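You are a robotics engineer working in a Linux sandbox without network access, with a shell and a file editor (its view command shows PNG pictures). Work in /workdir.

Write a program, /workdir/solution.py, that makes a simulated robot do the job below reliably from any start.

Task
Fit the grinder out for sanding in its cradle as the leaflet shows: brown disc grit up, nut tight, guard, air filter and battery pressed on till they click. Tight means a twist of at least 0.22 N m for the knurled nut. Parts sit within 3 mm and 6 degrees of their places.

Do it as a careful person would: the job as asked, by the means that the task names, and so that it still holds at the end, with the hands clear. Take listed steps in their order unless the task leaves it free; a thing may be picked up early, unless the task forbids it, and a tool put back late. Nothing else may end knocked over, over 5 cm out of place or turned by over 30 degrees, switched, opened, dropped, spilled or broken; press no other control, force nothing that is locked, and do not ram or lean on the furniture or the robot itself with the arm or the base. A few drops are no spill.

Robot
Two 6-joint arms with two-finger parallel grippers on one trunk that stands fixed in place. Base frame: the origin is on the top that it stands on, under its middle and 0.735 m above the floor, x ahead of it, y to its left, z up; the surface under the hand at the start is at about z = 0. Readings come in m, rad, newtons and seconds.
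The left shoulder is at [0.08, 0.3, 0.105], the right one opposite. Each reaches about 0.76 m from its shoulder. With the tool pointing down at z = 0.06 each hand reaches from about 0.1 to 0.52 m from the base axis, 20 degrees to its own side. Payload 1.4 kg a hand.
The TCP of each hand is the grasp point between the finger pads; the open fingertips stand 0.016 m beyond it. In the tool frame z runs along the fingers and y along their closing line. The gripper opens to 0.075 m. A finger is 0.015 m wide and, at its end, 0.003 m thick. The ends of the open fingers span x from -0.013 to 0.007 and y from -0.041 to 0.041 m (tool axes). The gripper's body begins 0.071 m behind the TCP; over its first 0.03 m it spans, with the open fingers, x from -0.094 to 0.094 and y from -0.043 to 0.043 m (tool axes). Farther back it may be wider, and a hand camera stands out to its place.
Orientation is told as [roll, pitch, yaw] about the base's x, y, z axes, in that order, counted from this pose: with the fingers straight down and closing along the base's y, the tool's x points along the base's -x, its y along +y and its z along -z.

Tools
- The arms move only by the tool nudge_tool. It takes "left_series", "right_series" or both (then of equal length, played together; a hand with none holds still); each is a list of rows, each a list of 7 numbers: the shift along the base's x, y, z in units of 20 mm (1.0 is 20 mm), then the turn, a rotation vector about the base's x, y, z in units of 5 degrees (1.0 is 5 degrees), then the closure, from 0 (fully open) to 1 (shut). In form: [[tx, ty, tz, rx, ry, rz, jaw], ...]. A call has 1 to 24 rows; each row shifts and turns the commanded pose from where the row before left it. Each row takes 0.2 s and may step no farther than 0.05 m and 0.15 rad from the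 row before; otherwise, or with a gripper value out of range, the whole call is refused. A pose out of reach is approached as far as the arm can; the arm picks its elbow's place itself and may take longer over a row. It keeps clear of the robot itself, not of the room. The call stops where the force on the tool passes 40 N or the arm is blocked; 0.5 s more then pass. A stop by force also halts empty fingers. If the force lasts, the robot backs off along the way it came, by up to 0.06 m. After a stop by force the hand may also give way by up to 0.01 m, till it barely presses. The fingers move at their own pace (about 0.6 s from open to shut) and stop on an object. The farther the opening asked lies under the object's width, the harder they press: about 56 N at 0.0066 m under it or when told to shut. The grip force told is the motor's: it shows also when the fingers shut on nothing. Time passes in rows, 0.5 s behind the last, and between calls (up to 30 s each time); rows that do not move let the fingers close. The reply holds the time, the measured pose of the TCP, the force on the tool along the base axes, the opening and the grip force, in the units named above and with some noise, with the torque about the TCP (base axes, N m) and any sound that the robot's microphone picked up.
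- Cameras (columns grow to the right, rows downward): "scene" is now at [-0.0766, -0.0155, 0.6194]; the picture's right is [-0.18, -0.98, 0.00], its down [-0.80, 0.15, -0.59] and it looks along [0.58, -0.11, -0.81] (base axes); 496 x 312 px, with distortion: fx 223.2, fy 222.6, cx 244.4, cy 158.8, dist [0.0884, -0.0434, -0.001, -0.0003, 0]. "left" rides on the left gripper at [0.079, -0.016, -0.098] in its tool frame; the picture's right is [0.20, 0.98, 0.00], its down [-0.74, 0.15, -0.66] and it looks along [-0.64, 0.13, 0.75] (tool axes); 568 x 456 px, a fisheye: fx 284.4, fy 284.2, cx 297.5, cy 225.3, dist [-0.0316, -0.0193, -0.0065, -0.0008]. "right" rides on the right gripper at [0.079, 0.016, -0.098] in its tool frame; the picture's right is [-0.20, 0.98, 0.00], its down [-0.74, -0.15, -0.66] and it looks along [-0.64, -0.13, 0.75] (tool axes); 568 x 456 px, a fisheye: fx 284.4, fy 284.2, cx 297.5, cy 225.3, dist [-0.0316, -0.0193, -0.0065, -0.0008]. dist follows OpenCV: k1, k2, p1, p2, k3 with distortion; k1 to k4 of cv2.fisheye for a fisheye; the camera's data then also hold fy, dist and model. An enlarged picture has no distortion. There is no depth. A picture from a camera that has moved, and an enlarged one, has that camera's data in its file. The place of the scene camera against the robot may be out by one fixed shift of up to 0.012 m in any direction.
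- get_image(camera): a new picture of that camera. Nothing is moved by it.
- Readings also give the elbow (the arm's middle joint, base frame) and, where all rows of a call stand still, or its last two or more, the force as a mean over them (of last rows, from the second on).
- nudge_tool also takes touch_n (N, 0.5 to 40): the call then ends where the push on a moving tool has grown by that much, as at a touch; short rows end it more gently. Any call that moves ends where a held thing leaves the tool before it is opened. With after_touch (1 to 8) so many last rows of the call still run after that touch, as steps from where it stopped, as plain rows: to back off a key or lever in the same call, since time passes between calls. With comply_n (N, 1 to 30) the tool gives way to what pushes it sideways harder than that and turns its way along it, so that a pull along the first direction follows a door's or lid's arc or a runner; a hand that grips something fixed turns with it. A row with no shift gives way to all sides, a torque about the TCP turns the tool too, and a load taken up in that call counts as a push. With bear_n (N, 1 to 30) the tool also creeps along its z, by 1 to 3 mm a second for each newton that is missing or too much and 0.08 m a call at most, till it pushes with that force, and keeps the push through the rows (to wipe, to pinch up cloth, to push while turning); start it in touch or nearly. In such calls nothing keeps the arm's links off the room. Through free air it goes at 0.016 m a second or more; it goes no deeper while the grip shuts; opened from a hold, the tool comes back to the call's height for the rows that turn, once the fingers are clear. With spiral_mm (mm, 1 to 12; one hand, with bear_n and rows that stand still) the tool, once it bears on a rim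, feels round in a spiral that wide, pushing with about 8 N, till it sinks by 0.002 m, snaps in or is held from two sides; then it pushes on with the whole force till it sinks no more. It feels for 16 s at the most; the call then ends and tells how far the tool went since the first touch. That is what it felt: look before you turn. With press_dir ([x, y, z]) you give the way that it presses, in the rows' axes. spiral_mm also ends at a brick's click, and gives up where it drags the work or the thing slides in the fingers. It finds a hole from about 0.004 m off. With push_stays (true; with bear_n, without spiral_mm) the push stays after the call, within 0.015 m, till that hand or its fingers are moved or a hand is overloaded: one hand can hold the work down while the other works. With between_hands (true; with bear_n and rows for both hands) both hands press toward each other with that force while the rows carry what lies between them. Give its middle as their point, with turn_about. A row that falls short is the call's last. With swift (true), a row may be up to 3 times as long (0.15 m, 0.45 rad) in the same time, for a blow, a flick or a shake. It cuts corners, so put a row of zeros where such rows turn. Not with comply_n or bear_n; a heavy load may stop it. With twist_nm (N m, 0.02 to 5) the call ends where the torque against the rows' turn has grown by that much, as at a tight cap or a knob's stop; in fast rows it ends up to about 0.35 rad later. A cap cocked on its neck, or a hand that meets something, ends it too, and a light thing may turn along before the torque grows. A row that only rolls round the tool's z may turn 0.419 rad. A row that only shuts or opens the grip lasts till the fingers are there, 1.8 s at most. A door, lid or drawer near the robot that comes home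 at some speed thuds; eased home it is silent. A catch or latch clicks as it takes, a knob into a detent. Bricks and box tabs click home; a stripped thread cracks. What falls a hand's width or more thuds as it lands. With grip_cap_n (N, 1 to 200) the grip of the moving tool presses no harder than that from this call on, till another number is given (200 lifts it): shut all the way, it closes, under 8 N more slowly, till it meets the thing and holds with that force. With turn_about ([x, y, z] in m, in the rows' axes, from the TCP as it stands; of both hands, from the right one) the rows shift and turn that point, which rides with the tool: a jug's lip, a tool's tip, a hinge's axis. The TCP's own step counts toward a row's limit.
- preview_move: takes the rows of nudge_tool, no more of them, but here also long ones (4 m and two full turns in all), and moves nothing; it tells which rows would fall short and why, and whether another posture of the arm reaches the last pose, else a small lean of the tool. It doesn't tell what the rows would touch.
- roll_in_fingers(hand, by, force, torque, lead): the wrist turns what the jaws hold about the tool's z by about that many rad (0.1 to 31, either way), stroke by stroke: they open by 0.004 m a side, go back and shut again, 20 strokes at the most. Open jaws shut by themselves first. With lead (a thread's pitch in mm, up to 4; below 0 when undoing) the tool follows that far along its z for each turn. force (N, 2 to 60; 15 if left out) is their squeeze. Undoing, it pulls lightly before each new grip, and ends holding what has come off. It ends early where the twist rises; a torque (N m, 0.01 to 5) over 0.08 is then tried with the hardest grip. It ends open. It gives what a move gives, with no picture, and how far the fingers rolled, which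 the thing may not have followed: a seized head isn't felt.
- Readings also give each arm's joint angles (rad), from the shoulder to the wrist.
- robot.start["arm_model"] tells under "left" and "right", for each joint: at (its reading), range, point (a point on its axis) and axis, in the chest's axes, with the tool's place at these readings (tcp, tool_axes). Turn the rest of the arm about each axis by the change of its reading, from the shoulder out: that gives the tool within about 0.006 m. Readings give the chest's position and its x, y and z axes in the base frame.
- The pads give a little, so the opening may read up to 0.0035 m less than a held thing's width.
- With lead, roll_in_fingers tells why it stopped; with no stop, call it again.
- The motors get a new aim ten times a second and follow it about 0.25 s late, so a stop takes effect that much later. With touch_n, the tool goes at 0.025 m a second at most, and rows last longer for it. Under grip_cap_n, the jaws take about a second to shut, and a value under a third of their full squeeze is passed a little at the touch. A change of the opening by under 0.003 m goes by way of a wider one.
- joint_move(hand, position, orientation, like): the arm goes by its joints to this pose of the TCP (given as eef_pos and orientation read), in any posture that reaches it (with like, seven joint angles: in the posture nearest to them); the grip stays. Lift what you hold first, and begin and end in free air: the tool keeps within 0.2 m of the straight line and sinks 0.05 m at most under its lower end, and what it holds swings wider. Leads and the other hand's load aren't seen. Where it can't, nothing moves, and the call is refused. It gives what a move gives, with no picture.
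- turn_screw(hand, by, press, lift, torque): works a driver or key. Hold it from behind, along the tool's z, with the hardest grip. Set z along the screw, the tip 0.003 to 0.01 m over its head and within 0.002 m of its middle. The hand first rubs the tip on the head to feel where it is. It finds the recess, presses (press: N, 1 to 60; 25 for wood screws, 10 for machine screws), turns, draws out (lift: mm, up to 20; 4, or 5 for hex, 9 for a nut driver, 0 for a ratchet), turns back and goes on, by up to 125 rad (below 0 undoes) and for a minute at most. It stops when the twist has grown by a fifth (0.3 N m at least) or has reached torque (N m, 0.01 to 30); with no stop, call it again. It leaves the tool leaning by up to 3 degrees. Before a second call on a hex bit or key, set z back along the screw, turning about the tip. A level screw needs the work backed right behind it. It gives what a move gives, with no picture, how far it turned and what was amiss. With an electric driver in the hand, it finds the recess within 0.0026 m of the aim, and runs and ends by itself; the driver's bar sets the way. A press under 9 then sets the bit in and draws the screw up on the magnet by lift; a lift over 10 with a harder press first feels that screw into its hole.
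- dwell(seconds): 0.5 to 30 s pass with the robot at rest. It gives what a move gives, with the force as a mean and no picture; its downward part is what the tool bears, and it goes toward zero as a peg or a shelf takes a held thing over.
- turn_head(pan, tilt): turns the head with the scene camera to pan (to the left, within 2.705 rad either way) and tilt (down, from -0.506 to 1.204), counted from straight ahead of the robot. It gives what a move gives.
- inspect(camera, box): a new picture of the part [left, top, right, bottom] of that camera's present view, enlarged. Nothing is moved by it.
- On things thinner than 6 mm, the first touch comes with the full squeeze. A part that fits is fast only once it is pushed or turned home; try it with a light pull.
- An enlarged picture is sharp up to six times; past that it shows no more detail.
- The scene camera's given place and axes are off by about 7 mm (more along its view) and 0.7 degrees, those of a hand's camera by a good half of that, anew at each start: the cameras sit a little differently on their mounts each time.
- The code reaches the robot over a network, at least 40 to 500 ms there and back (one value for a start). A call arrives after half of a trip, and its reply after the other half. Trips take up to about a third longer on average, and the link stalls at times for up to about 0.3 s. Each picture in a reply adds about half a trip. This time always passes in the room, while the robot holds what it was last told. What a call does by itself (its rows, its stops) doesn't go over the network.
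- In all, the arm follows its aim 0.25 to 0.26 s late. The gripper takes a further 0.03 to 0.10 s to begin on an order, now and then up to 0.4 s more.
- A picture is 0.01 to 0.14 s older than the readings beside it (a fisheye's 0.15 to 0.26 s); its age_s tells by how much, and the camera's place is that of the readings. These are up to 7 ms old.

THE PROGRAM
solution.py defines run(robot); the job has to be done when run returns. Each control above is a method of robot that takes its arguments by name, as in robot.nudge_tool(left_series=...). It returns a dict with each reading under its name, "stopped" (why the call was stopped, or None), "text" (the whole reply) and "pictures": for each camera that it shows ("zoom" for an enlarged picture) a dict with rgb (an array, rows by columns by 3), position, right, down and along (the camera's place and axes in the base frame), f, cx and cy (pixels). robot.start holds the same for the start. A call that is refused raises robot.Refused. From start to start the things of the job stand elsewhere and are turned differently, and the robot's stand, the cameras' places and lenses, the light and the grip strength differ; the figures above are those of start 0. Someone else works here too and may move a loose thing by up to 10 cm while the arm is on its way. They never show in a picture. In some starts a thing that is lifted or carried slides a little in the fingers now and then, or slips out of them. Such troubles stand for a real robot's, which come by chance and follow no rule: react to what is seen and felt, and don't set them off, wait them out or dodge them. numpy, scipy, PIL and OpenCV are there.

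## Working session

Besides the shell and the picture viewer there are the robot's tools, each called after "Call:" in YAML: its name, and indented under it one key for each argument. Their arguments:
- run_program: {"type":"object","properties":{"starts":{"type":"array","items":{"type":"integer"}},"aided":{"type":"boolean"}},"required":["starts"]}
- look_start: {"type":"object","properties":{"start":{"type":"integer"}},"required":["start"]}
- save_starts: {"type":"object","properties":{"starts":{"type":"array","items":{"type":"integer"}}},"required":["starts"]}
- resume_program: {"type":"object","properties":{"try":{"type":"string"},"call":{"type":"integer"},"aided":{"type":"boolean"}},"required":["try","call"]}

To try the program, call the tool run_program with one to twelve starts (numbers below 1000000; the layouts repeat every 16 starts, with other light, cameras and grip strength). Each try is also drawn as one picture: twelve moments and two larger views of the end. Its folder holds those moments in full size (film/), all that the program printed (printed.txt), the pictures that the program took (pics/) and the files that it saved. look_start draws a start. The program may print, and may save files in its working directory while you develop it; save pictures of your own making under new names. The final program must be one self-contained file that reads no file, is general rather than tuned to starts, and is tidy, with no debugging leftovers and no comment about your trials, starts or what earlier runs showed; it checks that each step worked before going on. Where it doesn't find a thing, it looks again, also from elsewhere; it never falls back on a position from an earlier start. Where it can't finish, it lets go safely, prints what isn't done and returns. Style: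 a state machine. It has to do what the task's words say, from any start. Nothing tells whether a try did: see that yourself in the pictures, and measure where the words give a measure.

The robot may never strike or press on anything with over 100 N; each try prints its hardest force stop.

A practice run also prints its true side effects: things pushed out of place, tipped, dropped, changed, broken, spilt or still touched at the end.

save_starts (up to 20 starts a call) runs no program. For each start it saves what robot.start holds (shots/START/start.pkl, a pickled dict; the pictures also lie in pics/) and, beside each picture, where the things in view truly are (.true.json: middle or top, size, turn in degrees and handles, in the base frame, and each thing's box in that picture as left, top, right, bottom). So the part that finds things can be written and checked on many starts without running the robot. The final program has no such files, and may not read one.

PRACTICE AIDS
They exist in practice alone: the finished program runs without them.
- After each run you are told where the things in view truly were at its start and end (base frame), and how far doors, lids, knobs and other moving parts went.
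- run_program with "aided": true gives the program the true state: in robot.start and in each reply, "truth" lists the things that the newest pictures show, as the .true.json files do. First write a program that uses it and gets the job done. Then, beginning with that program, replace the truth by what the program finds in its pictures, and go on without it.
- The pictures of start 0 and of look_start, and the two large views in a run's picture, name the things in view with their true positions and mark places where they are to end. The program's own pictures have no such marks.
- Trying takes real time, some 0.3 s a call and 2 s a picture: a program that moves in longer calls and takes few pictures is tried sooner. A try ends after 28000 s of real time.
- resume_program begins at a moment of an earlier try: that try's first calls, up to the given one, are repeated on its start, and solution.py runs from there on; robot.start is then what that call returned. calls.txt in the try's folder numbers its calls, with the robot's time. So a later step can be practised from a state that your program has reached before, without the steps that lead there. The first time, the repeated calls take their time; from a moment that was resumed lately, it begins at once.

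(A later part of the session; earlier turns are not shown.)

```bash
cd /workdir && cat src/80_parts.py
```

```text
# ---------------------------------------------------------------------------------------------------------------------
# The parts: how they can be held, where they belong, and the choice among the holds
# ---------------------------------------------------------------------------------------------------------------------

SPINDLE_TOP = 0.164
HOVER = 0.055
TILTS = (-30, -15, 0, 10, 18, 25, 32, 39, 46)
DIPS = (0, 16, 24, 32, 40, 48)
ALONG_X, ALONG_Y = turn(2, np.pi / 2), np.eye(4)
GOOD_TAKE = 0.3
HOOK_DEPTH = 0.003
AMPLE_SPACE = 0.055
MEETING_ROOM = (0.2, -0.12, 0.14), (0.38, 0.12, 0.34)
NUT_GRIP_HEIGHT = 0.1595
STROKE_STEP, STROKE_STEPS = 5, 36


@dataclass
class Grip:
    """The tool's pose in a thing's frame as the jaws begin to close (tool) and once it is lifted (held)."""
    tool: np.ndarray
    held: np.ndarray
    width: float
    opening: float
    cost: float
    on_rim: bool = False
    in_hole: bool = False

    def sinks(self, T):
        """Whether a fingertip would be in the table with the tool at pose T."""
        return T[2] @ (0, 0, 0.016, 1) - np.abs(T[2, :2]) @ (0.0055, self.opening / 2 + 0.002) < -0.0015


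def side_grip(at, heading, tilt, width, opening, cost=0.0):
    """Upright fingers whose lowest corners flank the point at; mm and degrees."""
    t = tilt * DEG
    behind, above = 1.5 + 0.13 * tilt, 16 * np.cos(t) + 5.5 * abs(np.sin(t))
    tool = shift(*np.array(at) * MM) @ turn(2, heading * DEG) @ shift(-behind * MM, 0, above * MM) @ pointing(0, t)
    return Grip(tool, tool, width * MM, opening * MM, cost + abs(tilt - 25) / 400)


def ring_grips(width):
    return [side_grip((0, 0, 0), 0, tilt, width, width + 16) for tilt in TILTS]


def hooks(top):
    """Shut fingers with a corner of their tips in a ring's hole."""
    grips = []
    for tilt, lean in product(range(-42, 55, 6), range(-20, 21, 10)):
        tool = shift(z=top * MM - HOOK_DEPTH) @ turn(2, 0.3 * lean * DEG) @ turn(0, lean * DEG) @ side_grip((0, 0, 0), 0, tilt, 0, 0).tool
        grips.append(Grip(tool, tool, 0, 0, 0.15 * (abs(tilt) < 18) + abs(lean) / 200, in_hole=True))
    return grips


def guard_grips(tilts):
    return [side_grip(57 * circle(1, at, at)[0] + 32 * EZ, at + across, tilt, 2, 24)
            for at, across, tilt in product(range(-72, 73, 18), (-90, 90), tilts)]


def battery_grips():
    return ([side_grip((4, 0, 74), heading, tilt, 62.6, 75) for heading, tilt in product((0, 180), TILTS)]
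            + [side_grip((5.5, 0, 83), heading, tilt, 44.1, 58, 0.1) for heading, tilt in product((-90, 90), TILTS)])


def rim_grips(height, thickness, dips=DIPS):
    """One finger over a disc's rim and one under it. Near the table the hand has to dip, and the disc dips with it."""
    grips = []
    for dip, slant, roll in product(dips, range(-60, 61, 15), (-90, 90)):
        pinch = shift(-0.042, 0, height * MM) @ turn(2, slant * DEG)
        tool, held = (pinch @ pointing(0, (90 - angle) * DEG, roll * DEG) @ shift(z=-0.009) for angle in (dip, 0))
        grips.append(Grip(tool, held, thickness * MM, (thickness + 16 + abs(dip) * 0.4) * MM, abs(dip) / 80, on_rim=True))
    return grips


def pinches(at, across, width, depths, rolls=(0, 180)):
    """Grips from all round a closing line, turned from the y axis by across; the tips reach one of the depths past it."""
    tools = [(shift(*np.array(at) * MM) @ across @ pointing(0, angle * DEG, roll * DEG) @ shift(0.002, 0, (depth - 16) * MM), depth)
             for angle, roll, depth in product(range(0, 360, 15), rolls, depths)]
    return [Grip(tool, tool, width * MM, min((width + 16) * MM, FULL_GAP), (max(depths) - depth) / 100) for tool, depth in tools]


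def hole_pinches(top, depth):
    """A corner of one finger in a disc's hole and the other finger at its rim, from either face."""
    grips = [replace(side_grip((0, 27.5, top - depth), 0, tilt, 45, 51, 0.25), in_hole=True) for tilt in (-32, 32, 39, 46)]
    return grips + turned_over(grips, top / 2)


def overturn(middle):
    return shift(z=2 * middle * MM) @ turn(0, np.pi)


def turned_over(grips, middle):
    return [replace(grip, tool=overturn(middle) @ grip.tool, held=overturn(middle) @ grip.held) for grip in grips]


@dataclass
class Part:
    """seat: its place on the grinder. entry, release: the heights there at which it first touches and is let go.
    By lead_in below its entry it can no longer sit on a rim.
    It is fitted with one of the grips; spare grips and hooks only serve to carry or drag it to a better place,
    and fallen grips to pick it up when it lies otherwise than upright."""
    title: str
    seat: tuple
    entry: float
    release: float
    grips: list
    spare_grips: list = ()
    hooks: list = ()
    fallen_grips: list = ()
    clicks: bool = False
    lean: float = 0.0
    play: float = 0.005
    lead_in: float = 0.0033

    def at(self, height):
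        return shift(*self.seat[:2], height)

    @property
    def clear(self):
        """The height from which on it can move sideways."""
        return self.entry if self.seat[0] else SPINDLE_TOP


PARTS = {
    "guard": Part("guard", (0, 0, 0.1049), 0.1217, 0.105, guard_grips(TILTS[2:]), guard_grips((-30, -20, -10)), clicks=True,
                  fallen_grips=[grip for at in (-72, 72) for grip in pinches(57 * circle(1, at, at)[0] + 36 * EZ, turn(2, (at + 90) * DEG), 2, [8])]
                  + pinches((0, 0, 7), ALONG_Y, 55.4, [4])),
    "flange": Part("steel flange", (0, 0, 0.1258), SPINDLE_TOP, 0.128, ring_grips(38), hooks=hooks(7.6),
                   fallen_grips=pinches((0, 0, 3.8), ALONG_Y, 38, (0, 3, 6), [0])),
    "pad": Part("backing pad", (0, 0, 0.1338), SPINDLE_TOP, 0.135, rim_grips(14, 7.5),
                fallen_grips=rim_grips(14, 7.5, -np.array(DIPS[1:])) + turned_over(ring_grips(36), 2.3) + hole_pinches(18, 4.5)[:4]),
    "disc": Part("brown disc", (0, 0, 0.1519), SPINDLE_TOP, 0.158, rim_grips(0.5, 1), lean=7 * DEG,
                 fallen_grips=rim_grips(0.5, 1, -np.array(DIPS[1:])) + hole_pinches(1, 1)),
    "nut": Part("knurled nut", (0, 0, 0.153), SPINDLE_TOP, 0.1605, ring_grips(40), hooks=hooks(14) + turned_over(hooks(14), 7), play=0.002,
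                fallen_grips=pinches((0, 0, 7), ALONG_Y, 40, (1, 4, 7), [0])),
    "filter": Part("air filter", (0.152, 0, 0.0583), 0.0987, 0.059, [side_grip((0, 0, 25), 0, t, 56.8, 75) for t in TILTS],
                   [side_grip((0, 0, 34), 90, t, 41.8, 60, 0.1) for t in TILTS], clicks=True,
                   fallen_grips=pinches((0, 0, 10), ALONG_Y, 56.8, [4]) + pinches((0, 26.5, 18), ALONG_X, 41.8, [6])),
    "battery": Part("battery", (0.2404, 0, 0.028), 0.105, 0.029, battery_grips(), clicks=True, lead_in=0.011,
                    fallen_grips=pinches((5, 0, 38), ALONG_Y, 62.6, [10]) + pinches((1.2, 0, 38), ALONG_X, 52.5, [10])),
}


@dataclass
class Take:
    """A hand's way to a thing: the grip, with the thing's frame spun by one of its symmetries, and the way in."""
    side: str
    grip: Grip
    spin: np.ndarray
    way: np.ndarray
    score: float
    direct: bool
    ease: float = 0.0
    slide: np.ndarray = None

    def tool(self, T, back=0.0):
        return T @ self.spin @ shift(*-back * self.way) @ self.grip.tool

    def is_like(self, take):
        return take.side == self.side and norm(to_twist(inverse(take.tool(np.eye(4))) @ self.tool(np.eye(4)))[3:]) < 20 * DEG

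    def way_in(self, T):
        return [self.tool(T, back * HOVER) for back in (0, 0.25, 0.55, 1)]

    def way_on(self, T):
        return [] if self.slide is None else [self.slid(T, k) for k in range(1, len(self.slide))]

    def slid(self, T, k):
        """The tool at a step of a drag; each step is a twist about the hole."""
        hole = shift(*T[:2, 3], HOOK_DEPTH)
        return hole @ from_twist(self.slide[k]) @ inverse(hole) @ self.tool(T)


def spins_of(name):
    count = KINDS[name].symmetry or 24
    return turn(2, np.arange(count) * 2 * np.pi / count)


def raised(heights):
    return np.array([shift(z=height) for height in heights])


def freed(width):
    return min(width + 0.005, FULL_GAP)


def room_at(points, obstacles):
    return np.min([shape.distance(carry(inverse(T), points), 1.0) for shape, T in obstacles], 0)


class Chooser:
    def __init__(self, world):
        self.world, self.planner, self.random = world, Planner(world), np.random.default_rng(0)

    def without(self, name):
        """A chooser for the time when no hand holds this part."""
        twin = self.world.copy()
        twin.forget(name)
        return Chooser(twin)

    @staticmethod
    def stretch(side, T):
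        """An arm that reaches far is a less exact one."""
        return max(0.0, norm(T[:2, 3] - base_of(side)[:2]) - 0.42)

    def put_ease(self, name, side, held, width, places, heights):
        """For each of the places, how easily this hold lowers the part through the heights and lets go at the first."""
        poses = raised(heights) @ places[:, None] @ held
        tools = np.concatenate([poses[:, :1], poses, poses[:, :1] @ shift(z=-0.03)], 1)
        gaps = [freed(width), *[width] * len(heights), freed(width)]
        return self.planner.ease(side, tools, gaps, self.planner.obstacles((name,)))

    def seat_ease(self, name, side, held, width):
        """The same for each spin of the part on its seat."""
        part = PARTS[name]
        places = self.world.pose("grinder") @ part.at(0) @ spins_of(name) @ turn(1, part.lean)
        return self.put_ease(name, side, held, width, places, (part.release, (part.release + part.clear) / 2, part.clear + 0.008))

    def seating_grips(self, name, fallen=False):
        """The sides and grips with which the part can be fitted, and how easily."""
        grips = [*PARTS[name].grips, *(grip for grip in PARTS[name].fallen_grips if grip.on_rim and fallen)]
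        holds, alone = {grip.held.tobytes(): grip for grip in grips}, self.without(name)
        ease = {(side, key): alone.seat_ease(name, side, grip.held, grip.width).max()
                for side in SIDES for key, grip in holds.items()}
        options = [(side, grip, ease[side, grip.held.tobytes()]) for side in SIDES for grip in grips]
        return [option for option in options if option[2] > 0.05]

    def take_ease(self, name, T, takes):
        """How easily one hand goes through each of these takes of the part at pose T."""
        obstacles = self.planner.obstacles((name,)) + [(KINDS[name].shape, T)] * (not takes[0].grip.in_hole)
        tools = np.array([take.way_in(T) + take.way_on(T) for take in takes])
        return self.planner.ease(takes[0].side, tools, [[take.grip.opening] for take in takes], obstacles)

    def takes(self, name, T, options, direct):
        """The ways to take the part from pose T with these sides and grips, the best first."""
        takes = []
        for side, in_hole in product(SIDES, (False, True)):
            some = [Take(side, grip, spin, way, score, direct) for hand, grip, score in options if (hand, grip.in_hole) == (side, in_hole)
                    for spin in spins_of(name) if (tool := T @ spin @ grip.tool)[2, 2] < 0.5 and not grip.sinks(tool)
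                    for way in (grip.tool[:3, 2], -(T @ spin)[2, :3])[:1 if grip.on_rim else 2]]
            for take, ease in zip(some, self.take_ease(name, T, some) if some else ()):
                if ease > 0:
                    score = min(ease, take.score) + 0.1 * (ease + take.score) - take.grip.cost - self.stretch(side, T)
                    takes.append(replace(take, score=score, ease=ease))
        return sorted(takes, key=lambda take: -take.score)

    def drags(self, name):
        """Ways to draw a ring along the table to where there is more room. They grow step by step, and the best go on."""
        T, obstacles, random = self.world.pose(name), self.planner.obstacles((name,)), self.random
        column = T[:3, 3] + np.outer((0.005, 0.04, 0.065, 0.09), EZ)
        least, drags = min(room_at(column, obstacles)[0], 0.023) - 0.002, []
        hooked = self.takes(name, T, [(side, hook, 1) for side in SIDES for hook in PARTS[name].hooks], False)
        front = [replace(take, slide=np.zeros((2, 6))) for take in hooked[:60]]
        while front and len(front[0].slide) < 22:
            grown, cells, odds = [], {}, np.exp([4 * take.score for take in front])
            for take in random.choice(front, 400, p=odds / odds.sum()):
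                step = take.slide[-1] - take.slide[-2] + random.normal(0, (0.003, 0.003, 0, 0.02, 0.02, 0.025))
                step = np.r_[0.009 * unit(step[:3]), 0.8 * step[3:]]
                grown.append(replace(take, slide=np.vstack([take.slide, take.slide[-1] + step])))
            for side in SIDES:
                some = [take for take in grown if take.side == side]
                if not some:
                    continue
                ends, tools = np.array([take.slide[-1] for take in some]), np.array([take.slid(T, -1) for take in some])
                rooms, eases = room_at(column + ends[:, None, :3], obstacles), self.planner.ease(side, tools[:, None], 0, obstacles)
                for take, end, room, ease in zip(some, ends, rooms, eases):
                    if ease > 0 and room[0] > least and norm(end[3:]) < 0.45:
                        take.score, take.ease = min(take.score, ease - take.grip.cost) - 0.02 * (1 - ease), min(take.ease, ease)
                        cells.setdefault((side, *(end[:2] // 0.015)), []).append((take.score + 0.3 * ease, take))
                        if room.min() > 0.8 * AMPLE_SPACE:
                            cost = max(0, 1 - room.min() / AMPLE_SPACE) + norm(end[:2]) + norm(end[3:]) / 5
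                            drags.append(replace(take, score=take.score + 0.1 * (ease - 1) - cost))
            front = [take for cell in cells.values() for _, take in sorted(cell, key=lambda pair: -pair[0])[:3]]
        return sorted(drags, key=lambda take: -take.score)[:12]

    def best_takes(self, name, may_shift, tried):
        """Ways that lead straight to the seat; where those are poor, ways to move the part to a better place first.
        What is like a way that was tried before ranks lower."""
        part, T = PARTS[name], self.world.pose(name)
        fallen = lean_of(T) > 3 * DEG or abs(T[2, 3] - KINDS[name].level) > 0.004
        takes = self.takes(name, T, self.seating_grips(name, fallen), True)

        def wanting():
            return not takes or ((may_shift or fallen) and max(take.score for take in takes) < GOOD_TAKE)

        if wanting():
            grips = (*part.grips, *part.spare_grips, *(part.fallen_grips if fallen else ()))
            takes += self.takes(name, T, [(side, grip, 0.6) for side in SIDES for grip in grips], False)
        if wanting() and part.hooks and carry(T, KINDS[name].shape.skin)[:, 2].max() < 0.016:
            takes += self.drags(name)
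        if not takes and not fallen:
            takes += self.takes(name, T, [(side, grip, 0.6) for side in SIDES for grip in part.fallen_grips], False)
        takes = [replace(take, score=take.score + 0.1 * take.direct - 0.12 * sum(map(take.is_like, tried))) for take in takes]
        return sorted(takes, key=lambda take: -take.score)

    def meetings(self, name, side):
        """Postures in which this hand can offer the part to the other, each with that hand's take; the best first."""
        world, part, taker, up = self.world, PARTS[name], other(side), shift(z=1.0)
        hold, seating = inverse(world.value[name]), {id(grip): ease for hand, grip, ease in self.seating_grips(name) if hand == taker}
        takes = []
        for grip in (grip for grip in (*part.grips, *part.spare_grips) if np.allclose(grip.tool, grip.held)):
            some = [Take(taker, grip, spin, grip.tool[:3, 2], 0, id(grip) in seating) for spin in spins_of(name)]
            hand, tools = hand_balls(taker, round(grip.opening / MM)), np.array([take.way_in(up) for take in some])
            gaps = self.planner.distance(carry(tools, hand[:, :3]), hand[:, 3], [(world.shape(side), up @ hold)], True).min(1)
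            takes += [replace(take, score=min(gap / AMPLE_CLEARANCE, 1) + 0.7 * take.direct + seating.get(id(grip), 0) - grip.cost)
                      for take, gap in zip(some, gaps) if gap > 0.3 * AMPLE_CLEARANCE]
        takes = sorted(takes, key=lambda take: -take.score - self.random.normal(0, 0.1))[:120]
        places = np.tile(np.eye(4), (30000, 1, 1))
        places[:, :3, :3] = Rotation.from_quat(self.random.normal(size=(len(places), 4))).as_matrix()
        places[:, :3, 3] = self.random.uniform(*MEETING_ROOM, (len(places), 3))
        rooms = joint_room(joint_angles(side, places[:, None] @ hold @ raised((0, -HOVER)))).min(1)
        places, rooms, options = places[rooms > 0.22][:1500], rooms[rooms > 0.22][:1500], []
        for take in takes:
            room = np.minimum(rooms, joint_room(joint_angles(taker, places[:, None] @ take.way_in(np.eye(4))[::3])).min(1))
            scores = take.score + 4 * np.minimum(room, 0.35) - 3 * places[:, 2, 3]
            options += [(scores[k], places[k], take) for k in np.argsort(-scores)[:3] if room[k] > 0.15]
        for _, T, take in sorted(options, key=lambda option: -option[0])[:80]:
            twin, joints = world.copy(), joint_angles(side, T @ hold)
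            twin.joints[side] = joints - world.joint_error(side)
            take = replace(take, ease=Chooser(twin).take_ease(name, T, [take])[0])
            clear = self.planner.clearance(side, joints[None], world.gap[side], self.planner.obstacles(), self.planner.load(side))
            if take.ease > 0.25 and clear[0] >= ROUTE_CLEARANCE:
                yield joints, take

    def free_spots(self, name):
        """A few spots of the table with room for the part, the handiest first."""
        spots = np.array(lattice(np.arange(0.14, 0.46, 0.04), np.arange(-0.4, 0.25, 0.04), [0.02]))
        room = room_at(spots, self.planner.obstacles((name,))) - norm(KINDS[name].shape.skin[:, :2], axis=1).max()
        appeal = np.minimum(room, 0.09) - 0.15 * norm(spots[:, :2] - (0.26, -0.12), axis=1)
        spots, appeal = spots[room > 0.02], appeal[room > 0.02]
        for _ in range(min(5, len(spots))):
            spot = spots[appeal.argmax()]
            appeal -= 0.05 * (norm(spots - spot, axis=1) < 0.09)
            yield spot[:2]

    def stroke(self):
        """The side, the grip and the falling angles about the spindle that give the nut its longest easy turn."""
        angles, obstacles, options = -np.arange(0, 720, STROKE_STEP) * DEG, self.planner.obstacles(("nut",)), []
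        places = self.world.pose("grinder") @ turn(2, angles[:len(angles) // 2, None]) @ raised((NUT_GRIP_HEIGHT, SPINDLE_TOP))
        for side, grip in product(SIDES, PARTS["nut"].grips):
            easy = np.tile(self.planner.ease(side, places @ grip.tool, grip.opening, obstacles) > 0.2, 2)
            for run in np.split(np.arange(len(easy)), np.flatnonzero(~easy)):
                run = run[1:STROKE_STEPS]
                options.append((len(run) / STROKE_STEPS - 4 * grip.cost - 2 * self.stretch(side, places[0, 0]), side, grip, run))
        _, side, grip, run = max((option for option in options if len(option[3]) > 8), key=lambda option: option[0])
        return side, grip, angles[run]

    def resting_place(self, name, side, held, width):
        """A free place on the table to which this hold can bring the part, and from which it is easy to fit."""
        options, best = sorted(self.seating_grips(name), key=lambda option: option[1].cost - option[2])[:24], (-9, None)
        for spot in self.free_spots(name):
            places = shift(*spot) @ turn(2, np.arange(0, 360, 20) * DEG)
            eases = self.put_ease(name, side, held, width, places, (0, 0.025, HOVER))
            for k in np.argsort(-eases)[:len(places) if KINDS[name].symmetry else 1]:
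                if eases[k] > max(best[0], 0):
                    takes = self.without(name).takes(name, places[k], options, True)
                    best = max(best, (min(eases[k], takes[0].score if takes else -1), places[k]), key=lambda pair: pair[0])
            if best[0] > 0.7:
                break
        return best[1]
```

```bash
cd /workdir && cat src/50_planner.py src/60_arms.py
```

```text
# ---------------------------------------------------------------------------------------------------------------------
# Clearance and routes. Joint angles here are the true ones.
# ---------------------------------------------------------------------------------------------------------------------

PARK = np.array([-0.5, -0.1, 1.1, 1.2, np.pi / 2, 0.0])
JOINT_REACH = np.array([0.5, 0.5, 0.45, 0.25, 0.2, 0.12])
ROUTE_CLEARANCE, AMPLE_CLEARANCE = 0.025, 0.018
CRUISING_HEIGHT = 0.14
FINGER_WEIGHT = 2.5
LEAST_ROOM, AMPLE_ROOM = 0.07, 0.2


def bounds_shape():
    """The far end and the sides of the bench, which the arms keep out of."""
    s = Shape()
    s.block((615, -900, 0), (900, 900, 200))
    s.block((730, -900, 0), (900, 900, 900))
    for side in (-1, 1):
        s.block((-300, side * 790, 0), (900, side * 900, 900))
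    return s.finish()


FIXTURES = [(pillar_shape(62, 700), np.eye(4)), (bounds_shape(), np.eye(4)),
            *((arm_foot_shape(), shift(*base_of(side)[:2])) for side in SIDES)]


def other(side):
    return "left" if side == "right" else "right"


def dense(points, step=0.008):
    """The joint path through these points, cut so fine that no part of the arm goes much more than a step."""
    path = [points[0]]
        count = max(1, int(np.ceil(norm((b - a) * JOINT_REACH) / step)))
        path += list(np.linspace(a, b, count + 1)[1:])


def near_as_can(side, T):
    """The joint angles for a tool pose, drawn in where it is too far and tilted outward where it is too high."""
    outward, steps = unit((T[:3, 3] - base_of(side)) * (1, 1, 0)), np.array(sorted(lattice(range(20), range(16)), key=sum))
    poses = np.tile(T, (len(steps), 1, 1))
    poses[:, :3, 3] -= 0.006 * steps[:, :1] * outward
    poses[:, :3, :3] = Rotation.from_rotvec(3 * DEG * steps[:, 1:] * np.cross(outward, EZ)).as_matrix() @ T[:3, :3]
    Q, low, high = joint_angles(side, poses), JOINT_LOW + LEAST_ROOM + 0.02, JOINT_HIGH - LEAST_ROOM - 0.02
    return np.clip(Q[np.argmax((Q[:, 2] > 0.56) & (Q[:, 3] < high[3]))], low, high)


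def ball_gaps(centres, radii, balls):
    return (norm(centres[:, :, None] - balls[..., None, :, :3], axis=-1) - radii[:, None] - balls[..., None, :, 3]).min((1, 2))


class Planner:
    def __init__(self, world):
        self.world = world

    def obstacles(self, but=()):
        return FIXTURES + self.world.placed(but)

    def load(self, side):
        """The points of what this hand holds, in the tool frame."""
        name = self.world.held_by(side)
        return carry(self.world.value[name], self.world.shapes[name].skin) if name else None

    def far_arm(self, side):
        """The other arm as balls and shapes. Unless it holds something, it is taken to be parked."""
        world, far = self.world, other(side)
        name = world.held_by(far)
        if name:
            return world.balls(far), [(world.shape(thing), world.pose(thing)) for thing in (far, name)]
        hand = np.r_[carry(tool_pose(far, PARK), np.array([[0, 0, -0.07]]))[0], 0.12]
        return np.vstack([arm_balls(far, PARK), hand]), []

    @staticmethod
    def distance(X, radii, obstacles, close=False):
        """The least distance of each set of balls. In close work, that of the fingers counts several times."""
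        fine = close & (radii == 0)
        distance = X[..., 2] + 0.01 * fine
        for shape, T in obstacles:
            near = norm(X - carry(T, shape.middle[None]), axis=-1) < shape.reach + radii + ROUTE_CLEARANCE
            matters = np.broadcast_to(radii + ROUTE_CLEARANCE, near.shape)[near]
            distance[near] = np.minimum(distance[near], shape.distance(carry(inverse(T), X[near]), matters))
        return ((distance - radii) * np.where(fine, FINGER_WEIGHT, 1)).min(-1)

    @staticmethod
    def edge_distance(tools, gap, obstacles, wanted, matters):
        """The hand's distance from the things' edges, which may be thin enough to pass between its points."""
        distance, tools = np.ones(len(tools)), tools[wanted]
        edges = np.vstack([carry(T, shape.P) for shape, T in obstacles])
        edges = edges[norm(edges[:, None] - tools[::20, :3, 3], axis=2).min(1, initial=1) < 0.14]
        X = (edges - tools[:, None, :3, 3]) @ tools[:, :3, :3]
        distance[wanted] = hand_shape(round(gap / MM)).distance(X, matters).min(1, initial=1)
        return distance

    def clearance(self, side, Q, gap, obstacles, load=None, close=False):
        """For each set of joint angles, the arm's least distance from everything; -1 where it is out of reach."""
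        result = np.full(len(Q), -1.0)
        reached = np.flatnonzero(joint_room(Q) > LEAST_ROOM)
        hand, (far_arm, far_shapes) = hand_balls(side, round(gap / MM)), self.far_arm(side)
        obstacles = obstacles + far_shapes
        for part in np.split(reached, range(300, len(reached), 300)) if len(reached) else ():
            frames = link_frames(side, Q[part])
            groups = {link: carry(frames[link], balls[:, :3]) for link, balls in {**LINK_BALLS, 6: hand}.items()}
            X = np.concatenate([groups[link] for link in (2, 3, 4, 6)], 1)
            radii = np.concatenate([LINK_BALLS[2], LINK_BALLS[3], LINK_BALLS[4], hand])[:, 3]
            least = np.minimum(self.distance(X, radii, obstacles, close), ball_gaps(X[:, ::2], radii[::2], far_arm))
            own = np.concatenate([np.insert(groups[link], 3, LINK_BALLS[link][:, 3], 2) for link in (1, 2)], 1)
            least = np.minimum(least, ball_gaps(groups[6][:, ::-7], hand[::-7, 3], own) + 0.012)
            weight, wanted = (FINGER_WEIGHT, least > 0) if close else (1, (least > 0) & (least < ROUTE_CLEARANCE))
            if wanted.any():
                least = np.minimum(least, weight * self.edge_distance(frames[6], gap, obstacles, wanted, AMPLE_CLEARANCE / weight))
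            if load is not None:
                least = np.minimum(least, self.distance(carry(frames[6], load), np.zeros(len(load)), obstacles, close))
            result[part] = np.minimum(least, ROUTE_CLEARANCE)
        return result

    def ease(self, side, tools, gaps, obstacles):
        """For each row of tool poses, from 0 (cannot be passed through) to 1 (with room to spare everywhere)."""
        Q = joint_angles(side, tools)
        gaps = np.broadcast_to(gaps, Q.shape[:2])
        ease = np.clip((joint_room(Q).min(1) - LEAST_ROOM) / AMPLE_ROOM, 0, 1)
        for k, gap in product(range(Q.shape[1]), np.unique(gaps)):
            rows = (ease > 0) & (gaps[:, k] == gap)
            clearance = self.clearance(side, Q[rows, k], gap, obstacles, close=True)
            ease[rows] = np.clip(clearance / AMPLE_CLEARANCE, 0, ease[rows])
        return ease

    def route(self, side, goal, gap):
        """A clear joint path to the goal, or None."""
        start, obstacles, load = self.world.true_joints(side), self.obstacles(), self.load(side)
        start = np.clip(start, JOINT_LOW + LEAST_ROOM + 0.01, JOINT_HIGH - LEAST_ROOM - 0.01)
        ends = np.array([start, goal])
        at_ends = self.clearance(side, ends, gap, obstacles, load)
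        if at_ends[1] < 0.002:
            return None

        def is_clear(points, share):
            path = dense(points, 0.012)
            tips = tool_pose(side, path)[:, :3, 3]
            funnels = tips[[0, -1], 2] + 1.5 * norm(tips[:, None, :2] - tips[[0, -1], :2], axis=2) - 0.015
            if (tips[:, 2] < np.minimum(funnels.min(1), CRUISING_HEIGHT)).any():
                return False
            from_ends = norm((path[:, None] - ends) * JOINT_REACH, axis=2)
            needed = np.minimum((at_ends + 0.15 * from_ends).min(1), ROUTE_CLEARANCE - 0.002)
            needed -= 0.0015 + (1 - share) * np.abs(needed)
            return all((self.clearance(side, path[k::4], gap, obstacles, load) >= needed[k::4]).all() for k in (2, 0, 1, 3))

        def raised(q, by):
            upright = near_as_can(side, shift(z=by) @ tool_pose(side, q))
            return upright if joint_room(upright) > LEAST_ROOM else q - 2.2 * by * np.eye(6)[1]

        def length(points):
            return norm(np.diff(points, axis=0) * JOINT_REACH, axis=1).sum()

        ups, downs = ([raised(q, by) for by in (0.0, 0.03, 0.06, 0.1, 0.15, 0.2)] for q in ends)
        ways = [[start, up, down, goal] for up, down in product(ups, downs)]
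        ways += [[start, up, np.r_[start[0], PARK[1:]], np.r_[goal[0], PARK[1:]], down, goal]
                 for up, down in product(ups[:4], downs[:4])]
        backs = [near_as_can(side, tool_pose(side, start) @ shift(z=-by)) for by in (0.025, 0.05)]
        ways += [[start, back, raised(back, by), down, goal] for back, by, down in product(backs, (0.06, 0.12, 0.18), downs[:3])]
        ways += [[start, ups[1], (start + goal + PARK) / 3 + detour, downs[1], goal]
                 for detour in np.random.default_rng(0).normal(0, 0.4, (40, 6))]
        ways = sorted(product(map(np.array, ways), (1, 0.6)), key=lambda way: length(way[0]) - 0.6 * way[1])
        return next((dense(way) for way, share in ways if is_clear(way, share)), None)

    def legs(self, side, path, gap):
        """Cuts a path into its tight beginning, its roomy middle and its tight end."""
        roomy = np.flatnonzero(self.clearance(side, path, gap, self.obstacles(), self.load(side)) > AMPLE_CLEARANCE)
        first, last = roomy[[0, -1]] if len(roomy) > 4 else (0, 0)
        return np.split(path[1:], (first, len(path) if last == len(path) - 1 else max(first, last - 2)))


# ---------------------------------------------------------------------------------------------------------------------
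# Moving the arms
# ---------------------------------------------------------------------------------------------------------------------

STIFFNESS = np.array([60, 60, 60, 30, 8, 8])
LEAST_MOTION = np.array([8, 10, 12, 16, 16, 20]) * 1e-3
SWINGING, BRISK, STEADY, SLOW = 0.045, 0.035, 0.012, 0.004
MOST_MISS, MOST_FRICTION = 0.05, 20


class Setback(Exception):
    """A step did not go as planned."""


def friction(q):
    """By how much each joint trails its aim as it goes; the shoulder does so the more, the more it bears."""
    return np.array([7, max(9, 16 + 19 * np.sin(q[1])), 17.5, 17.5, 14.5, 13.5]) * 1e-3


def yielding(side, q, point):
    """By how much the joints' aims have to lead for each newton that is to push down through a point."""
    return -np.r_[EZ, np.cross(point, EZ)] @ joint_twists(side, q) / STIFFNESS


class Arms:
    """Each joint trails its aim by its friction, against its way of going, and by a sag that is measured on the go."""

    def __init__(self, robot, world):
        self.robot, self.world = robot, world
        self.read(robot.start)
        self.aim = {side: tool_reading(robot.start, side) for side in SIDES}
        self.opening = dict(world.gap)
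        self.going = {side: np.zeros(6) for side in SIDES}
        self.sag = {side: np.zeros(6) for side in SIDES}
        self.clicks, self.strayed = 0, set()

    def read(self, reply):
        self.reply = reply
        for side in SIDES:
            self.world.read_arm(side, joint_angles(side, tool_reading(reply, side)), reply[side + "_finger_gap"])

    def row(self, side, aim, opening):
        turned = Rotation.from_matrix(aim[:3, :3] @ self.aim[side][:3, :3].T).as_rotvec()
        moved, self.aim[side] = aim[:3, 3] - self.aim[side][:3, 3], aim
        self.opening[side] = opening
        return [*map(float, moved / 0.02), *map(float, turned / (5 * DEG)), float(np.clip(1 - opening / FULL_GAP, 0, 1))]

    def play(self, side, aims, openings=None, **options):
        """Sends the aims as rows; tells why the call was stopped, if it was."""
        openings = np.broadcast_to(self.opening[side] if openings is None else openings, len(aims))
        for first in range(0, len(aims), 24):
            before, rows = self.aim[side], [self.row(side, *pair) for pair in list(zip(aims, openings))[first:first + 24]]
            try:
                self.read(self.robot.nudge_tool(**{side + "_series": rows}, **options))
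            except self.robot.Refused as refusal:
                self.aim[side] = before
                raise Setback(f"a move was refused ({refusal})") from refusal
            self.clicks += any(sound in self.reply["text"] for sound in ("click", "snap"))
            if self.reply["stopped"] or "out of reach" in self.reply["text"]:
                self.aim[side], self.going[side] = tool_reading(self.reply, side), np.zeros(6)
                self.strayed.add(side)
            if self.reply["stopped"]:
                return self.reply["stopped"]
        return None

    def aims_for(self, side, points, pace, push=0.0):
        """Aims that lead the arm along a true joint path, easing in and out, while the tool pushes down."""
        path = dense(np.asarray(points), 0.002) - self.world.joint_error(side)
        tools = tool_pose(side, path)
        turned = Rotation.from_matrix(tools[1:, :3, :3] @ np.swapaxes(tools[:-1, :3, :3], 1, 2)).magnitude()
        rows = np.maximum(norm(np.diff(path, axis=0) * JOINT_REACH, axis=1) / pace, turned / min(3 * pace + 0.005, 0.135))
        rows = np.r_[0, np.cumsum(np.maximum(rows, norm(np.diff(tools[:, :3, 3], axis=0), axis=1) / pace))]
        count = int(np.ceil(rows[-1])) + 2
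        speeds = np.minimum(1, np.minimum((np.arange(count) + 1) / 2, (count - np.arange(count)) / 3))
        marks = np.cumsum(speeds) / speeds.sum() * rows[-1]
        aims, turning_point = [], path[0]
        for q in np.array([np.interp(marks, rows, joint) for joint in path.T]).T:
            moves = np.abs(q - turning_point) > 0.0015
            self.going[side] = np.where(moves, np.sign(q - turning_point), self.going[side])
            turning_point = np.where(moves, q, turning_point)
            lead = self.sag[side] + friction(q) * self.going[side] + push * yielding(side, q, tool_pose(side, q)[:3, 3])
            aim = tool_pose(side, np.clip(q + lead, JOINT_LOW + 0.01, JOINT_HIGH - 0.01))
            last = aims[-1] if aims else self.aim[side]
            step = to_twist(inverse(last) @ aim)
            parts = int(max(norm(step[:3]) / 0.047, norm(step[3:]) / 0.143)) + 1
            aims += [between(last, aim, (k + 1) / parts) for k in range(parts)]
        return aims

    def measure_sag(self, side, moved=True):
        q = self.world.joints[side]
        sag = joint_angles(side, self.aim[side]) - q - friction(q) * self.going[side]
        self.sag[side] = np.where(moved & np.isfinite(sag) & (self.going[side] != 0), sag, self.sag[side])

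    def follow(self, side, points, pace=BRISK, opening=None, free=True, push=0.0, **options):
        """Follows a true joint path from where the arm is. After a free move the sag is measured anew,
        unless the arm has been held up: then it goes back the way it came."""
        if not np.isfinite(points).all():
            raise Setback("a pose is out of reach")
        points = np.array([self.world.true_joints(side), *points])
        aims = self.aims_for(side, points, pace, push)
        stopped = self.play(side, aims, opening, **options)
        if stopped or not free:
            return stopped
        miss = norm((self.world.pose(side) - tool_pose(side, points[-1]))[:3, 3])
        if miss > MOST_MISS or norm(self.reply[side + "_force"]) > MOST_FRICTION:
            self.play(side, self.aims_for(side, points[:-14:-1], STEADY))
            raise Setback("the arm met something")
        self.measure_sag(side, np.ptp(points, axis=0) > 0.6 * LEAST_MOTION)
        return None

    def straight(self, side, start, goal):
        """The true joint path along the straight way between two tool poses."""
        step = to_twist(inverse(start) @ goal)
        count = int(max(norm(step[:3]) / 0.01, norm(step[3:]) / 0.05)) + 1
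        return joint_angles(side, np.array([between(start, goal, (k + 1) / count) for k in range(count)]))

    def glide(self, side, goal, pace=STEADY, **options):
        return self.follow(side, self.straight(side, self.world.pose(side), goal), pace, **options)

    def run_up(self, side, goal, way):
        """The joint angles from which every joint has a definite way to go as the tool comes along this vector."""
        end = joint_angles(side, goal)
        motion = end - joint_angles(side, shift(*-way) @ goal)
        direction = np.where(np.abs(motion) > 0.002, np.sign(motion), np.where(self.going[side] < 0, -1, 1))
        return end - direction * np.maximum(np.abs(motion), LEAST_MOTION)

    def settle(self, side, goal, way=-0.008 * EZ):
        """Comes to a pose exactly. Friction bars small corrections, so it backs off and comes in again."""
        start, end = self.run_up(side, goal, way), joint_angles(side, goal)
        before = self.world.true_joints(side)
        aims = self.aims_for(side, [before, start], STEADY) + self.aims_for(side, [start, end], SLOW)
        if self.play(side, aims):
            raise Setback("the hand was stopped")
        self.measure_sag(side)

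    def home_in(self, side, goal, way=-0.008 * EZ):
        for tolerance in (0.002, 0.002, 0.0045):
            self.settle(side, goal, way)
            if norm((self.world.pose(side) - goal)[:3, 3]) < tolerance:
                return
        raise Setback("the hand does not get to its place")

    def renew_aim(self, side):
        """A stop leaves the robot with an aim that is not known exactly; in free air, this gives it a known one."""
        if side in self.strayed:
            aim = self.aim[side] = tool_reading(self.reply, side)
            with suppress(self.robot.Refused):
                self.read(self.robot.joint_move(hand=side, position=list(map(float, aim[:3, 3])), like=list(self.reply[side + "_joint angles"]),
                                                orientation=list(self.reply[side + "_orientation"])))
                self.going[side] = np.zeros(6)
                self.strayed.remove(side)

    def bear(self, side, aim, point, forces):
        """From an aim on, pushes down through a point with one of the forces in each row."""
        leads = np.outer(forces, yielding(side, self.world.true_joints(side), point))
        return self.play(side, tool_pose(side, joint_angles(side, aim) + leads))

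    def jaws(self, side, opening, **options):
        return self.play(side, [self.aim[side]], opening, **options)
```

```bash
cd /workdir && cat src/70_eyes.py
```

```text
# ---------------------------------------------------------------------------------------------------------------------
# Looking
# ---------------------------------------------------------------------------------------------------------------------

CELL = 0.006
TABLE = np.stack(np.meshgrid(np.arange(0.0, 0.66, CELL), np.arange(-0.72, 0.66, CELL), [0.0], indexing="ij"), -1)[:, :, 0]
BENCH = (TABLE[..., 0] > 0.11) | (np.abs(np.abs(TABLE[..., 1]) - 0.3) > 0.11)
WORK_AREA = BENCH & (np.abs(TABLE[..., 0] - 0.32) < 0.26) & (np.abs(TABLE[..., 1] + 0.05) < 0.6)
STAND_TOP = 0.06
LEAFLET_WIDTH = 0.44
FAIR_FIND, SURE_FIND = 0.83, 0.95
TILE = np.array([180, 113])


@dataclass
class Kind:
    shape: Shape
    level: float = 0.0
    symmetry: int = 1
    most_lean: float = 180

    @property
    def yaws(self):
        return np.arange(0, 360 / self.symmetry, 10) * DEG if self.symmetry else np.zeros(1)

    @property
    def attitudes(self):
        """Turns that cover all the ways in which it may have come to rest after a fall."""
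        if not self.symmetry:
            return np.array([turn(2, yaw) @ turn(1, lean) @ turn(2, -yaw) for lean in np.arange(0, self.most_lean + 1, 18) * DEG
                             for yaw in np.linspace(0, 2 * np.pi, 1 + int(19 * np.sin(lean)), endpoint=False)])
        ups = [up for up in lattice(*[(-1, 0, 1)] * 3) if 0 < np.abs(up).sum() < 3 and (self.symmetry == 1 or up[:2] >= (0, 0))]
        return np.array([turn(2, yaw) @ turn(1, -np.arccos(unit(up)[2])) @ turn(2, -np.arctan2(up[1], up[0]))
                         for up in ups for yaw in np.arange(0, 360, 15) * DEG])


# In the order in which they are sought: what is found masks the places that it hides. Symmetry 0 means round.
KINDS = {
    "grinder": Kind(grinder_shape()),
    "pad": Kind(pad_shape(), STAND_TOP, 0),
    "blue disc": Kind(disc_shape("blue"), STAND_TOP, 0),
    "disc": Kind(disc_shape("brown"), STAND_TOP, 0),
    "battery": Kind(battery_shape()),
    "guard": Kind(guard_shape()),
    "filter": Kind(filter_shape(), symmetry=2),
    "nut": Kind(nut_shape(), symmetry=0),
    "flange": Kind(flange_shape(), symmetry=0, most_lean=90),
}


@dataclass
class Guess:
    """A pose that a fallen part may have, by one picture."""
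    rating: float
    pose: np.ndarray
    covariance: np.ndarray
    points: np.ndarray

    @property
    def middle(self):
        return self.points.mean(0)


def peaks_of(share, shape):
    """The points of the table at which a share stands out, the most marked first."""
    share = share - cv2.GaussianBlur(share, (0, 0), 1.2 * min(shape.reach, 0.06) / CELL)
    peaks = np.argwhere((share == cv2.dilate(share, np.ones((7, 7)))) & (share > 0.1))
    return [TABLE[i, j] for i, j in sorted(peaks, key=lambda peak: -share[tuple(peak)])]


class Eyes:
    def __init__(self, robot, world):
        self.robot, self.world = robot, world
        self.lens = {}
        self.unseen = WORK_AREA.copy()

    def mount_hand_camera(self, side, reply):
        """Takes the camera's given place on the hand and corrects it by a picture of the fingers."""
        data = reply["pictures"][side]
        self.lens[side] = Picture(side, data)
        mount = inverse(tool_reading(reply, side)) @ camera_pose(data)
        self.world.put(side + " camera", mount, spread((2.5, 2.5, 6), 0.3), side)
        self.world.observe(self.lens[side], side)

    def mount_scene_camera(self):
        self.robot.turn_head(pan=0.0, tilt=0.95)
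        data = self.robot.get_image(camera="scene")["pictures"]["scene"]
        self.lens["scene"] = Picture("scene", data)
        self.world.put("scene camera", camera_pose(data), spread((6, 6, 12), 0.6))

    def whole(self, camera):
        return Picture(camera, self.robot.get_image(camera=camera)["pictures"][camera])

    def enlarged(self, camera, box):
        return Picture(camera, self.robot.inspect(camera=camera, box=[int(v) for v in box])["pictures"]["zoom"])

    def close_up(self, camera, points):
        """A picture of these points of the room, enlarged where that can be done."""
        lens, X = self.lens[camera], carry(inverse(self.world.eye(camera)), points)
        u = lens.project(X[lens.shows(X)])
        if len(u) < 0.3 * len(X):
            return self.whole(camera)
        middle, half = (u.min(0) + u.max(0)) / 2, np.ptp(u, axis=0) / 2
        if camera == "scene":
            half = max(*((half + 5) / lens.size), 1 / 12) * lens.size
            return self.enlarged(camera, np.r_[np.maximum(middle - half, 0), np.minimum(middle + half, lens.size)])
        half = max(half.max() + 14, 48)
        corners = np.clip(middle + half * np.array(lattice((-1, 1), (-1, 1))), 0, lens.size)
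        if norm(corners - lens.centre, axis=1).max() > 0.97 * lens.focal[0]:
            return self.whole(camera)
        return self.enlarged(camera, np.r_[corners[0], corners[-1]])

    def points_of(self, name):
        return carry(self.world.pose(name), self.world.shapes[name].skin)

    def share_in_view(self, camera, points, but=()):
        view = self.world.eye(camera)
        X = carry(inverse(view), points)
        return np.mean(self.lens[camera].shows(X) & ~self.world.hider(view, but, camera)(X))

    def in_view(self, picture, points, but=()):
        view = self.world.eye(picture.camera)
        X = carry(inverse(view), points.reshape(-1, 3))
        shown = picture.shows(X)
        shown[shown] = ~self.world.hider(view, but, picture.camera)(X[shown])
        if picture.camera in SIDES:
            shown &= X[:, 1] < 0.25 * X[:, 2]
        return X.reshape(points.shape), shown.reshape(points.shape[:-1])

    def scene_survey(self, cells):
        """A sharp picture of those of these cells of the table that are now in the scene camera's view."""
        lens = self.lens["scene"]
        X, shown = self.in_view(lens, TABLE[cells])
        if shown.sum() < 60:
            return None
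        u = lens.project(X[shown])
        low, high = np.maximum(u.min(0) - (15, 35), 0), np.minimum(u.max(0) + 15, lens.size)
        counts = np.maximum(1, np.ceil((high - low - 8) / (TILE - 8))).astype(int)
        corners = [np.minimum(corner, lens.size - TILE)
                   for corner in product(*(np.linspace(a, b, n) for a, b, n in zip(low, high - TILE, counts)))]
        wanted = [corner for corner in corners if ((u > corner) & (u < corner + TILE + 15)).all(1).sum() > 10]
        return Picture.joined([self.enlarged("scene", np.r_[corner, corner + TILE]) for corner in wanted or corners])

    def as_if(self, side, joints):
        """These eyes in a world in which the arm has other joint angles."""
        twin = copy.copy(self)
        twin.world = self.world.copy()
        twin.world.joints[side] = joints - self.world.joint_error(side)
        return twin

    def viewpoints(self, planner, points, sides):
        """Sides and new arm postures from which a hand's camera shows these points, the most telling first."""
        cells, views = points[::len(points) // 200 + 1], []
        for side, target in product(sides, cells[::len(cells) // 6 + 1]):
            tools = np.array([shift(*target) @ pointing(heading * DEG, tilt * DEG) @ shift(0.02, 0, -back)
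                              for heading in range(0, 360, 30) for tilt, back in ((10, 0.15), (25, 0.18), (40, 0.21))])
            Q = joint_angles(side, tools)
            Q = Q[np.abs(Q - self.world.true_joints(side)).max(1) > 0.3]
            for q in Q[planner.clearance(side, Q, FULL_GAP, planner.obstacles()) > 0.02]:
                X, shown = self.as_if(side, q).in_view(self.lens[side], cells)
                views.append(((shown & self.sharp(self.lens[side], X)).mean(), side, q))
        return [(side, q) for share, side, q in sorted(views, key=lambda view: -view[0]) if share > 0]

    @staticmethod
    def sharp(picture, X):
        return norm(X, axis=-1) < 0.0016 * picture.focal[0]

    def colours_of(self, picture):
        X, shown = self.in_view(picture, TABLE[::3, ::3])
        return picture.colour_layers(X[shown]) if shown.any() else None

    def search(self, picture, names):
        """Looks for these things all over the picture and adds those that it finds to the world."""
        colours = self.colours_of(picture)
        if not colours:
            return
        if "leaflet" not in self.world.shapes and picture.camera == "scene":
            self.find_leaflet(picture, colours["white"])
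        for name in names:
            self.find(picture, colours, name)
        self.mark_seen(picture)

    def mark_seen(self, picture):
        X, shown = self.in_view(picture, TABLE + 0.006 * EZ)
        self.unseen &= cv2.erode((shown & self.sharp(picture, X)).astype(np.uint8), np.ones((3, 3))) == 0
        self.drop_taken_cells()

    def lose(self, name):
        """The thing is not where it was thought to be: its surroundings count as unseen again."""
        self.unseen = WORK_AREA & (norm((TABLE - self.world.pose(name)[:3, 3])[..., :2], axis=2) < 0.13)
        self.world.forget(name)

    def drop_taken_cells(self):
        """No part can have its middle right next to another thing's foot."""
        for name, shape in self.world.shapes.items():
            cells = carry(inverse(self.world.pose(name)), TABLE[self.unseen] + 0.005 * EZ)
            self.unseen[self.unseen] = shape.distance(cells, 0.02) > 0.012

    def find_leaflet(self, picture, white):
        """Its foot is the near edge of the large white patches at the back of the table."""
        X, shown = self.in_view(picture, TABLE)
        mask = (picture.value_at(white, picture.project(X)) > 0.5) & shown & (TABLE[..., 0] > 0.4)
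        _, labels, sizes, _ = cv2.connectedComponentsWithStats(mask.astype(np.uint8))
        mask &= sizes[labels, cv2.CC_STAT_AREA] > 80
        columns = np.flatnonzero(mask.any(0))
        if len(columns) < 30:
            return
        edge = TABLE[mask.argmax(0)[columns], columns]
        yaw = min(np.arange(-20, 21) * DEG, key=lambda a: np.median(
            np.abs((depth := edge @ turn(2, a)[:3, 0]) - np.percentile(depth, 30))))
        depth, across = (edge @ turn(2, yaw)[:3, :2]).T
        front = np.percentile(depth, 30)
        across = across[np.abs(depth - front) < 0.03]
        foot = turn(2, yaw) @ shift(front - CELL, (across.min() + across.max()) / 2)
        width = LEAFLET_WIDTH + abs(LEAFLET_WIDTH - np.ptp(across))
        self.world.add("leaflet", leaflet_shape(width / MM + 15), foot, spread(0.1, 0.1))

    def spots(self, picture, colours, kind):
        """The places at which the thing's colour patches, at its best yaw, stand out most."""
        shares = np.ones((len(kind.yaws), *TABLE.shape[:2]), np.float32)
        patches = [(colour, points) for colour, points, facing in kind.shape.patches if facing[2] > 0 or not facing.any()]
        for colour, points in patches:
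            share, heights = np.zeros_like(shares), (points[:, 2] / 0.015).round()
            for points_there in (points[heights == height] for height in set(heights)):
                X, shown = self.in_view(picture, TABLE + (kind.level + points_there[:, 2].mean()) * EZ)
                layer = picture.value_at(colours[colour], picture.project(X)) * (shown & BENCH)
                layer = np.pad(cv2.GaussianBlur(layer, (0, 0), 0.7), 40)
                for k, yaw in enumerate(kind.yaws):
                    for i, j in 40 + (carry(turn(2, yaw), points_there)[:, :2] / CELL).round().astype(int):
                        share[k] += layer[i:i + len(TABLE), j:j + TABLE.shape[1]] / len(points)
            shares *= (share + 0.05) ** (1 / len(patches))
        return peaks_of(shares.max(0), kind.shape)[:4 if kind.symmetry else 15]

    def blots(self, picture, colours, shape):
        """The points of the table behind patches of a shape's colours that no known thing accounts for."""
        share = np.zeros(TABLE.shape[:2], np.float32)
        for colour in {patch[0] for patch in shape.patches}:
            unlike = [name for name, known in self.world.shapes.items()
                      if name != "leaflet" and all(patch[0] != colour for patch in known.patches)]
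            X, shown = self.in_view(picture, TABLE, unlike)
            share = np.maximum(share, picture.value_at(colours[colour], picture.project(X)) * (shown & BENCH))
        return peaks_of(cv2.GaussianBlur(share, (0, 0), 0.35 * shape.reach / CELL), shape)[:4 if shape.reach > 0.04 else 8]

    @staticmethod
    def colour_shares(picture, colours, shape, T, hidden, steps):
        """For each colour patch that faces the camera, with the shape at pose T in its frame, and each shift: the share that shows."""
        shares = []
        for colour, patch, facing in shape.patches:
            if facing @ (inverse(T)[:3, 3] - patch[0]) >= -0.001:
                patch = patch[~hidden(carry(T, patch))]
                X = carry(T, patch + steps[:, None])
                shares.append(picture.value_at(colours[colour], picture.project(X)).sum(1) / max(1, len(patch)))
        return np.array(shares or [0 * steps[:, 0]])

    def lays(self, picture, colours, shape, poses, reach):
        """Shifts each of the poses across the table to where it best explains colours and edges; returns the best."""
        view = self.world.eye(picture.camera)
        hidden = self.world.hider(view, own=picture.camera)
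        grid = np.array(lattice(*[np.linspace(-reach, reach, 15)] * 2, [0.0]))
        scores, poses = np.zeros(len(poses)), np.array(poses)
        for k, T in enumerate(poses):
            u, normals, rates = picture.edges_of(shape, inverse(view) @ T, hidden, most=120)
            if len(u) < 25:
                continue
            blur, steps = 2.5 if reach / 7 * norm(rates[:, :, :2], axis=1).mean() < 5 else 4.0, grid @ T[:3, :3]
            edges = picture.edge_match(u + np.einsum("nai,ki->kna", rates[:, :, :3], steps), normals, blur)
            shares = self.colour_shares(picture, colours, shape, inverse(view) @ T, hidden, steps)
            score = np.where(shares[0] > 0.3, edges + 0.3 * shares[0] + 0.15 * shares[1:].sum(0), 0)
            scores[k], poses[k] = score.max(), T @ shift(*steps[score.argmax()])
        alike = np.einsum("aij,bij->ab", poses[:, :3, :3], poses[:, :3, :3]) > 1 + 2 * np.cos(25 * DEG)
        peaks = (scores >= (alike * scores).max(1)) & (scores > 0.75 * scores.max())
        return [(scores[k], poses[k]) for k in np.argsort(-scores) if peaks[k]]

    def rate(self, world, picture, colours, name):
        """Fits a thing of that world to the picture and tells how well it fits; zero if it does not."""
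        shape, fit = world.shapes[name], world.observe(picture, name)
        T = world.relative(name, picture.camera + " camera")[0]
        whole = picture.edges_of(shape, T, lambda X: np.zeros(len(X), bool))[0]
        hidden = world.hider(world.eye(picture.camera), (name,), picture.camera)
        shares = self.colour_shares(picture, colours, shape, T, hidden, np.zeros((1, 3)))[:, 0]
        if fit.quality < GOOD_FIT or fit.count < max(30, 0.45 * len(whole)) or shares[0] < 0.3:
            return 0.0
        return fit.quality + 0.3 * shares.mean()

    def fallen_poses(self, camera, kind, spot):
        """Sets of poses on the line of sight to a spot: on the table, and on the first thing that this line meets."""
        eye, shape = self.world.eye(camera)[:3, 3], kind.shape
        line = spot + np.outer(np.arange(0, 0.18, 0.004), (eye - spot) / eye[2])
        met = line[room_at(line, self.world.placed()) < 0, 2]
        turns = kind.attitudes @ shift(*-shape.middle)
        heights = -carry(turns, shape.skin)[..., 2].min(1)
        return [[shift(*spot + (eye - spot) / eye[2] * max(height, ground + heights.min())) @ T for T, height in zip(turns, heights)]
                for ground in {0.0, *met[met > 0.02][-1:]}]

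    def guesses(self, picture, colours, name):
        kind, guesses = KINDS[name], []
        lays = [lay for spot in self.blots(picture, colours, kind.shape) for poses in self.fallen_poses(picture.camera, kind, spot)
                for lay in self.lays(picture, colours, kind.shape, poses, 0.021)[:8]]
        for _, T in sorted(lays, key=lambda lay: -lay[0])[:16]:
            world = self.world.copy()
            for turns in (14, 6):
                world.put_guessed(picture.camera, name, kind.shape, T, turns)
                rating, T = self.rate(world, picture, colours, name), world.pose(name)
            if rating > FAIR_FIND:
                guesses.append(Guess(rating, T, world.covariance[world.slot[name], world.slot[name]], carry(T, kind.shape.skin)))
        return sorted(guesses, key=lambda guess: -guess.rating)

    def confirm(self, picture, colours, name, guesses):
        """Adds the part to the world if one of the guesses from another picture fits this one too; tells whether one does."""
        shape, others = KINDS[name].shape, self.world.placed()

        def rated(world, guess):
            world.add(name, shape, guess.pose, 2 * guess.covariance + spread(1, 1))
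            rating, skin = self.rate(world, picture, colours, name), carry(world.pose(name), shape.skin)
            from_touch = abs(min(room_at(skin, others).min(), skin[:, 2].min()))
            return rating - 15 * max(0, from_touch - 0.005)

        ratings = [rated(self.world.copy(), guess) for guess in guesses]
        if max(ratings, default=0) > FAIR_FIND:
            rated(self.world, max(zip(ratings, guesses), key=lambda pair: 2 * pair[0] + pair[1].rating)[1])
            self.world.rest_if_flat(name)
        return name in self.world.shapes

    def find(self, picture, colours, name):
        world, kind, best = self.world, KINDS[name], (0.0, None)
        world.forget(name)
        for spot in self.spots(picture, colours, kind):
            if best[0] < SURE_FIND:
                for _, T in self.lays(picture, colours, kind.shape, shift(*spot[:2], kind.level) @ turn(2, kind.yaws), 0.014)[:3]:
                    twin = world.copy()
                    twin.put_seen(picture.camera, name, kind.shape, T)
                    best = max(best, (self.rate(twin, picture, colours, name), T), key=lambda pair: pair[0])
        if best[0] < FAIR_FIND:
            return
        world.put_seen(picture.camera, name, kind.shape, best[1])
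        world.observe(picture, name)
        if name == "grinder":
            world.loosen(name, spread((0, 0, 0.2), (0.7, 0.2, 0)))
            world.add("cradle", cradle_shape(), np.eye(4), spread((6, 1.5, 0.3), (0.5, 0.3, 0.6)), name)
            world.observe(picture, "cradle")
            world.attach("cradle", None)
        elif kind.level:
            world.add(name + " stand", stand_shape(), shift(z=-kind.level), spread((1, 1, 0.1), 0.1), name)
            world.attach(name + " stand", None)
```

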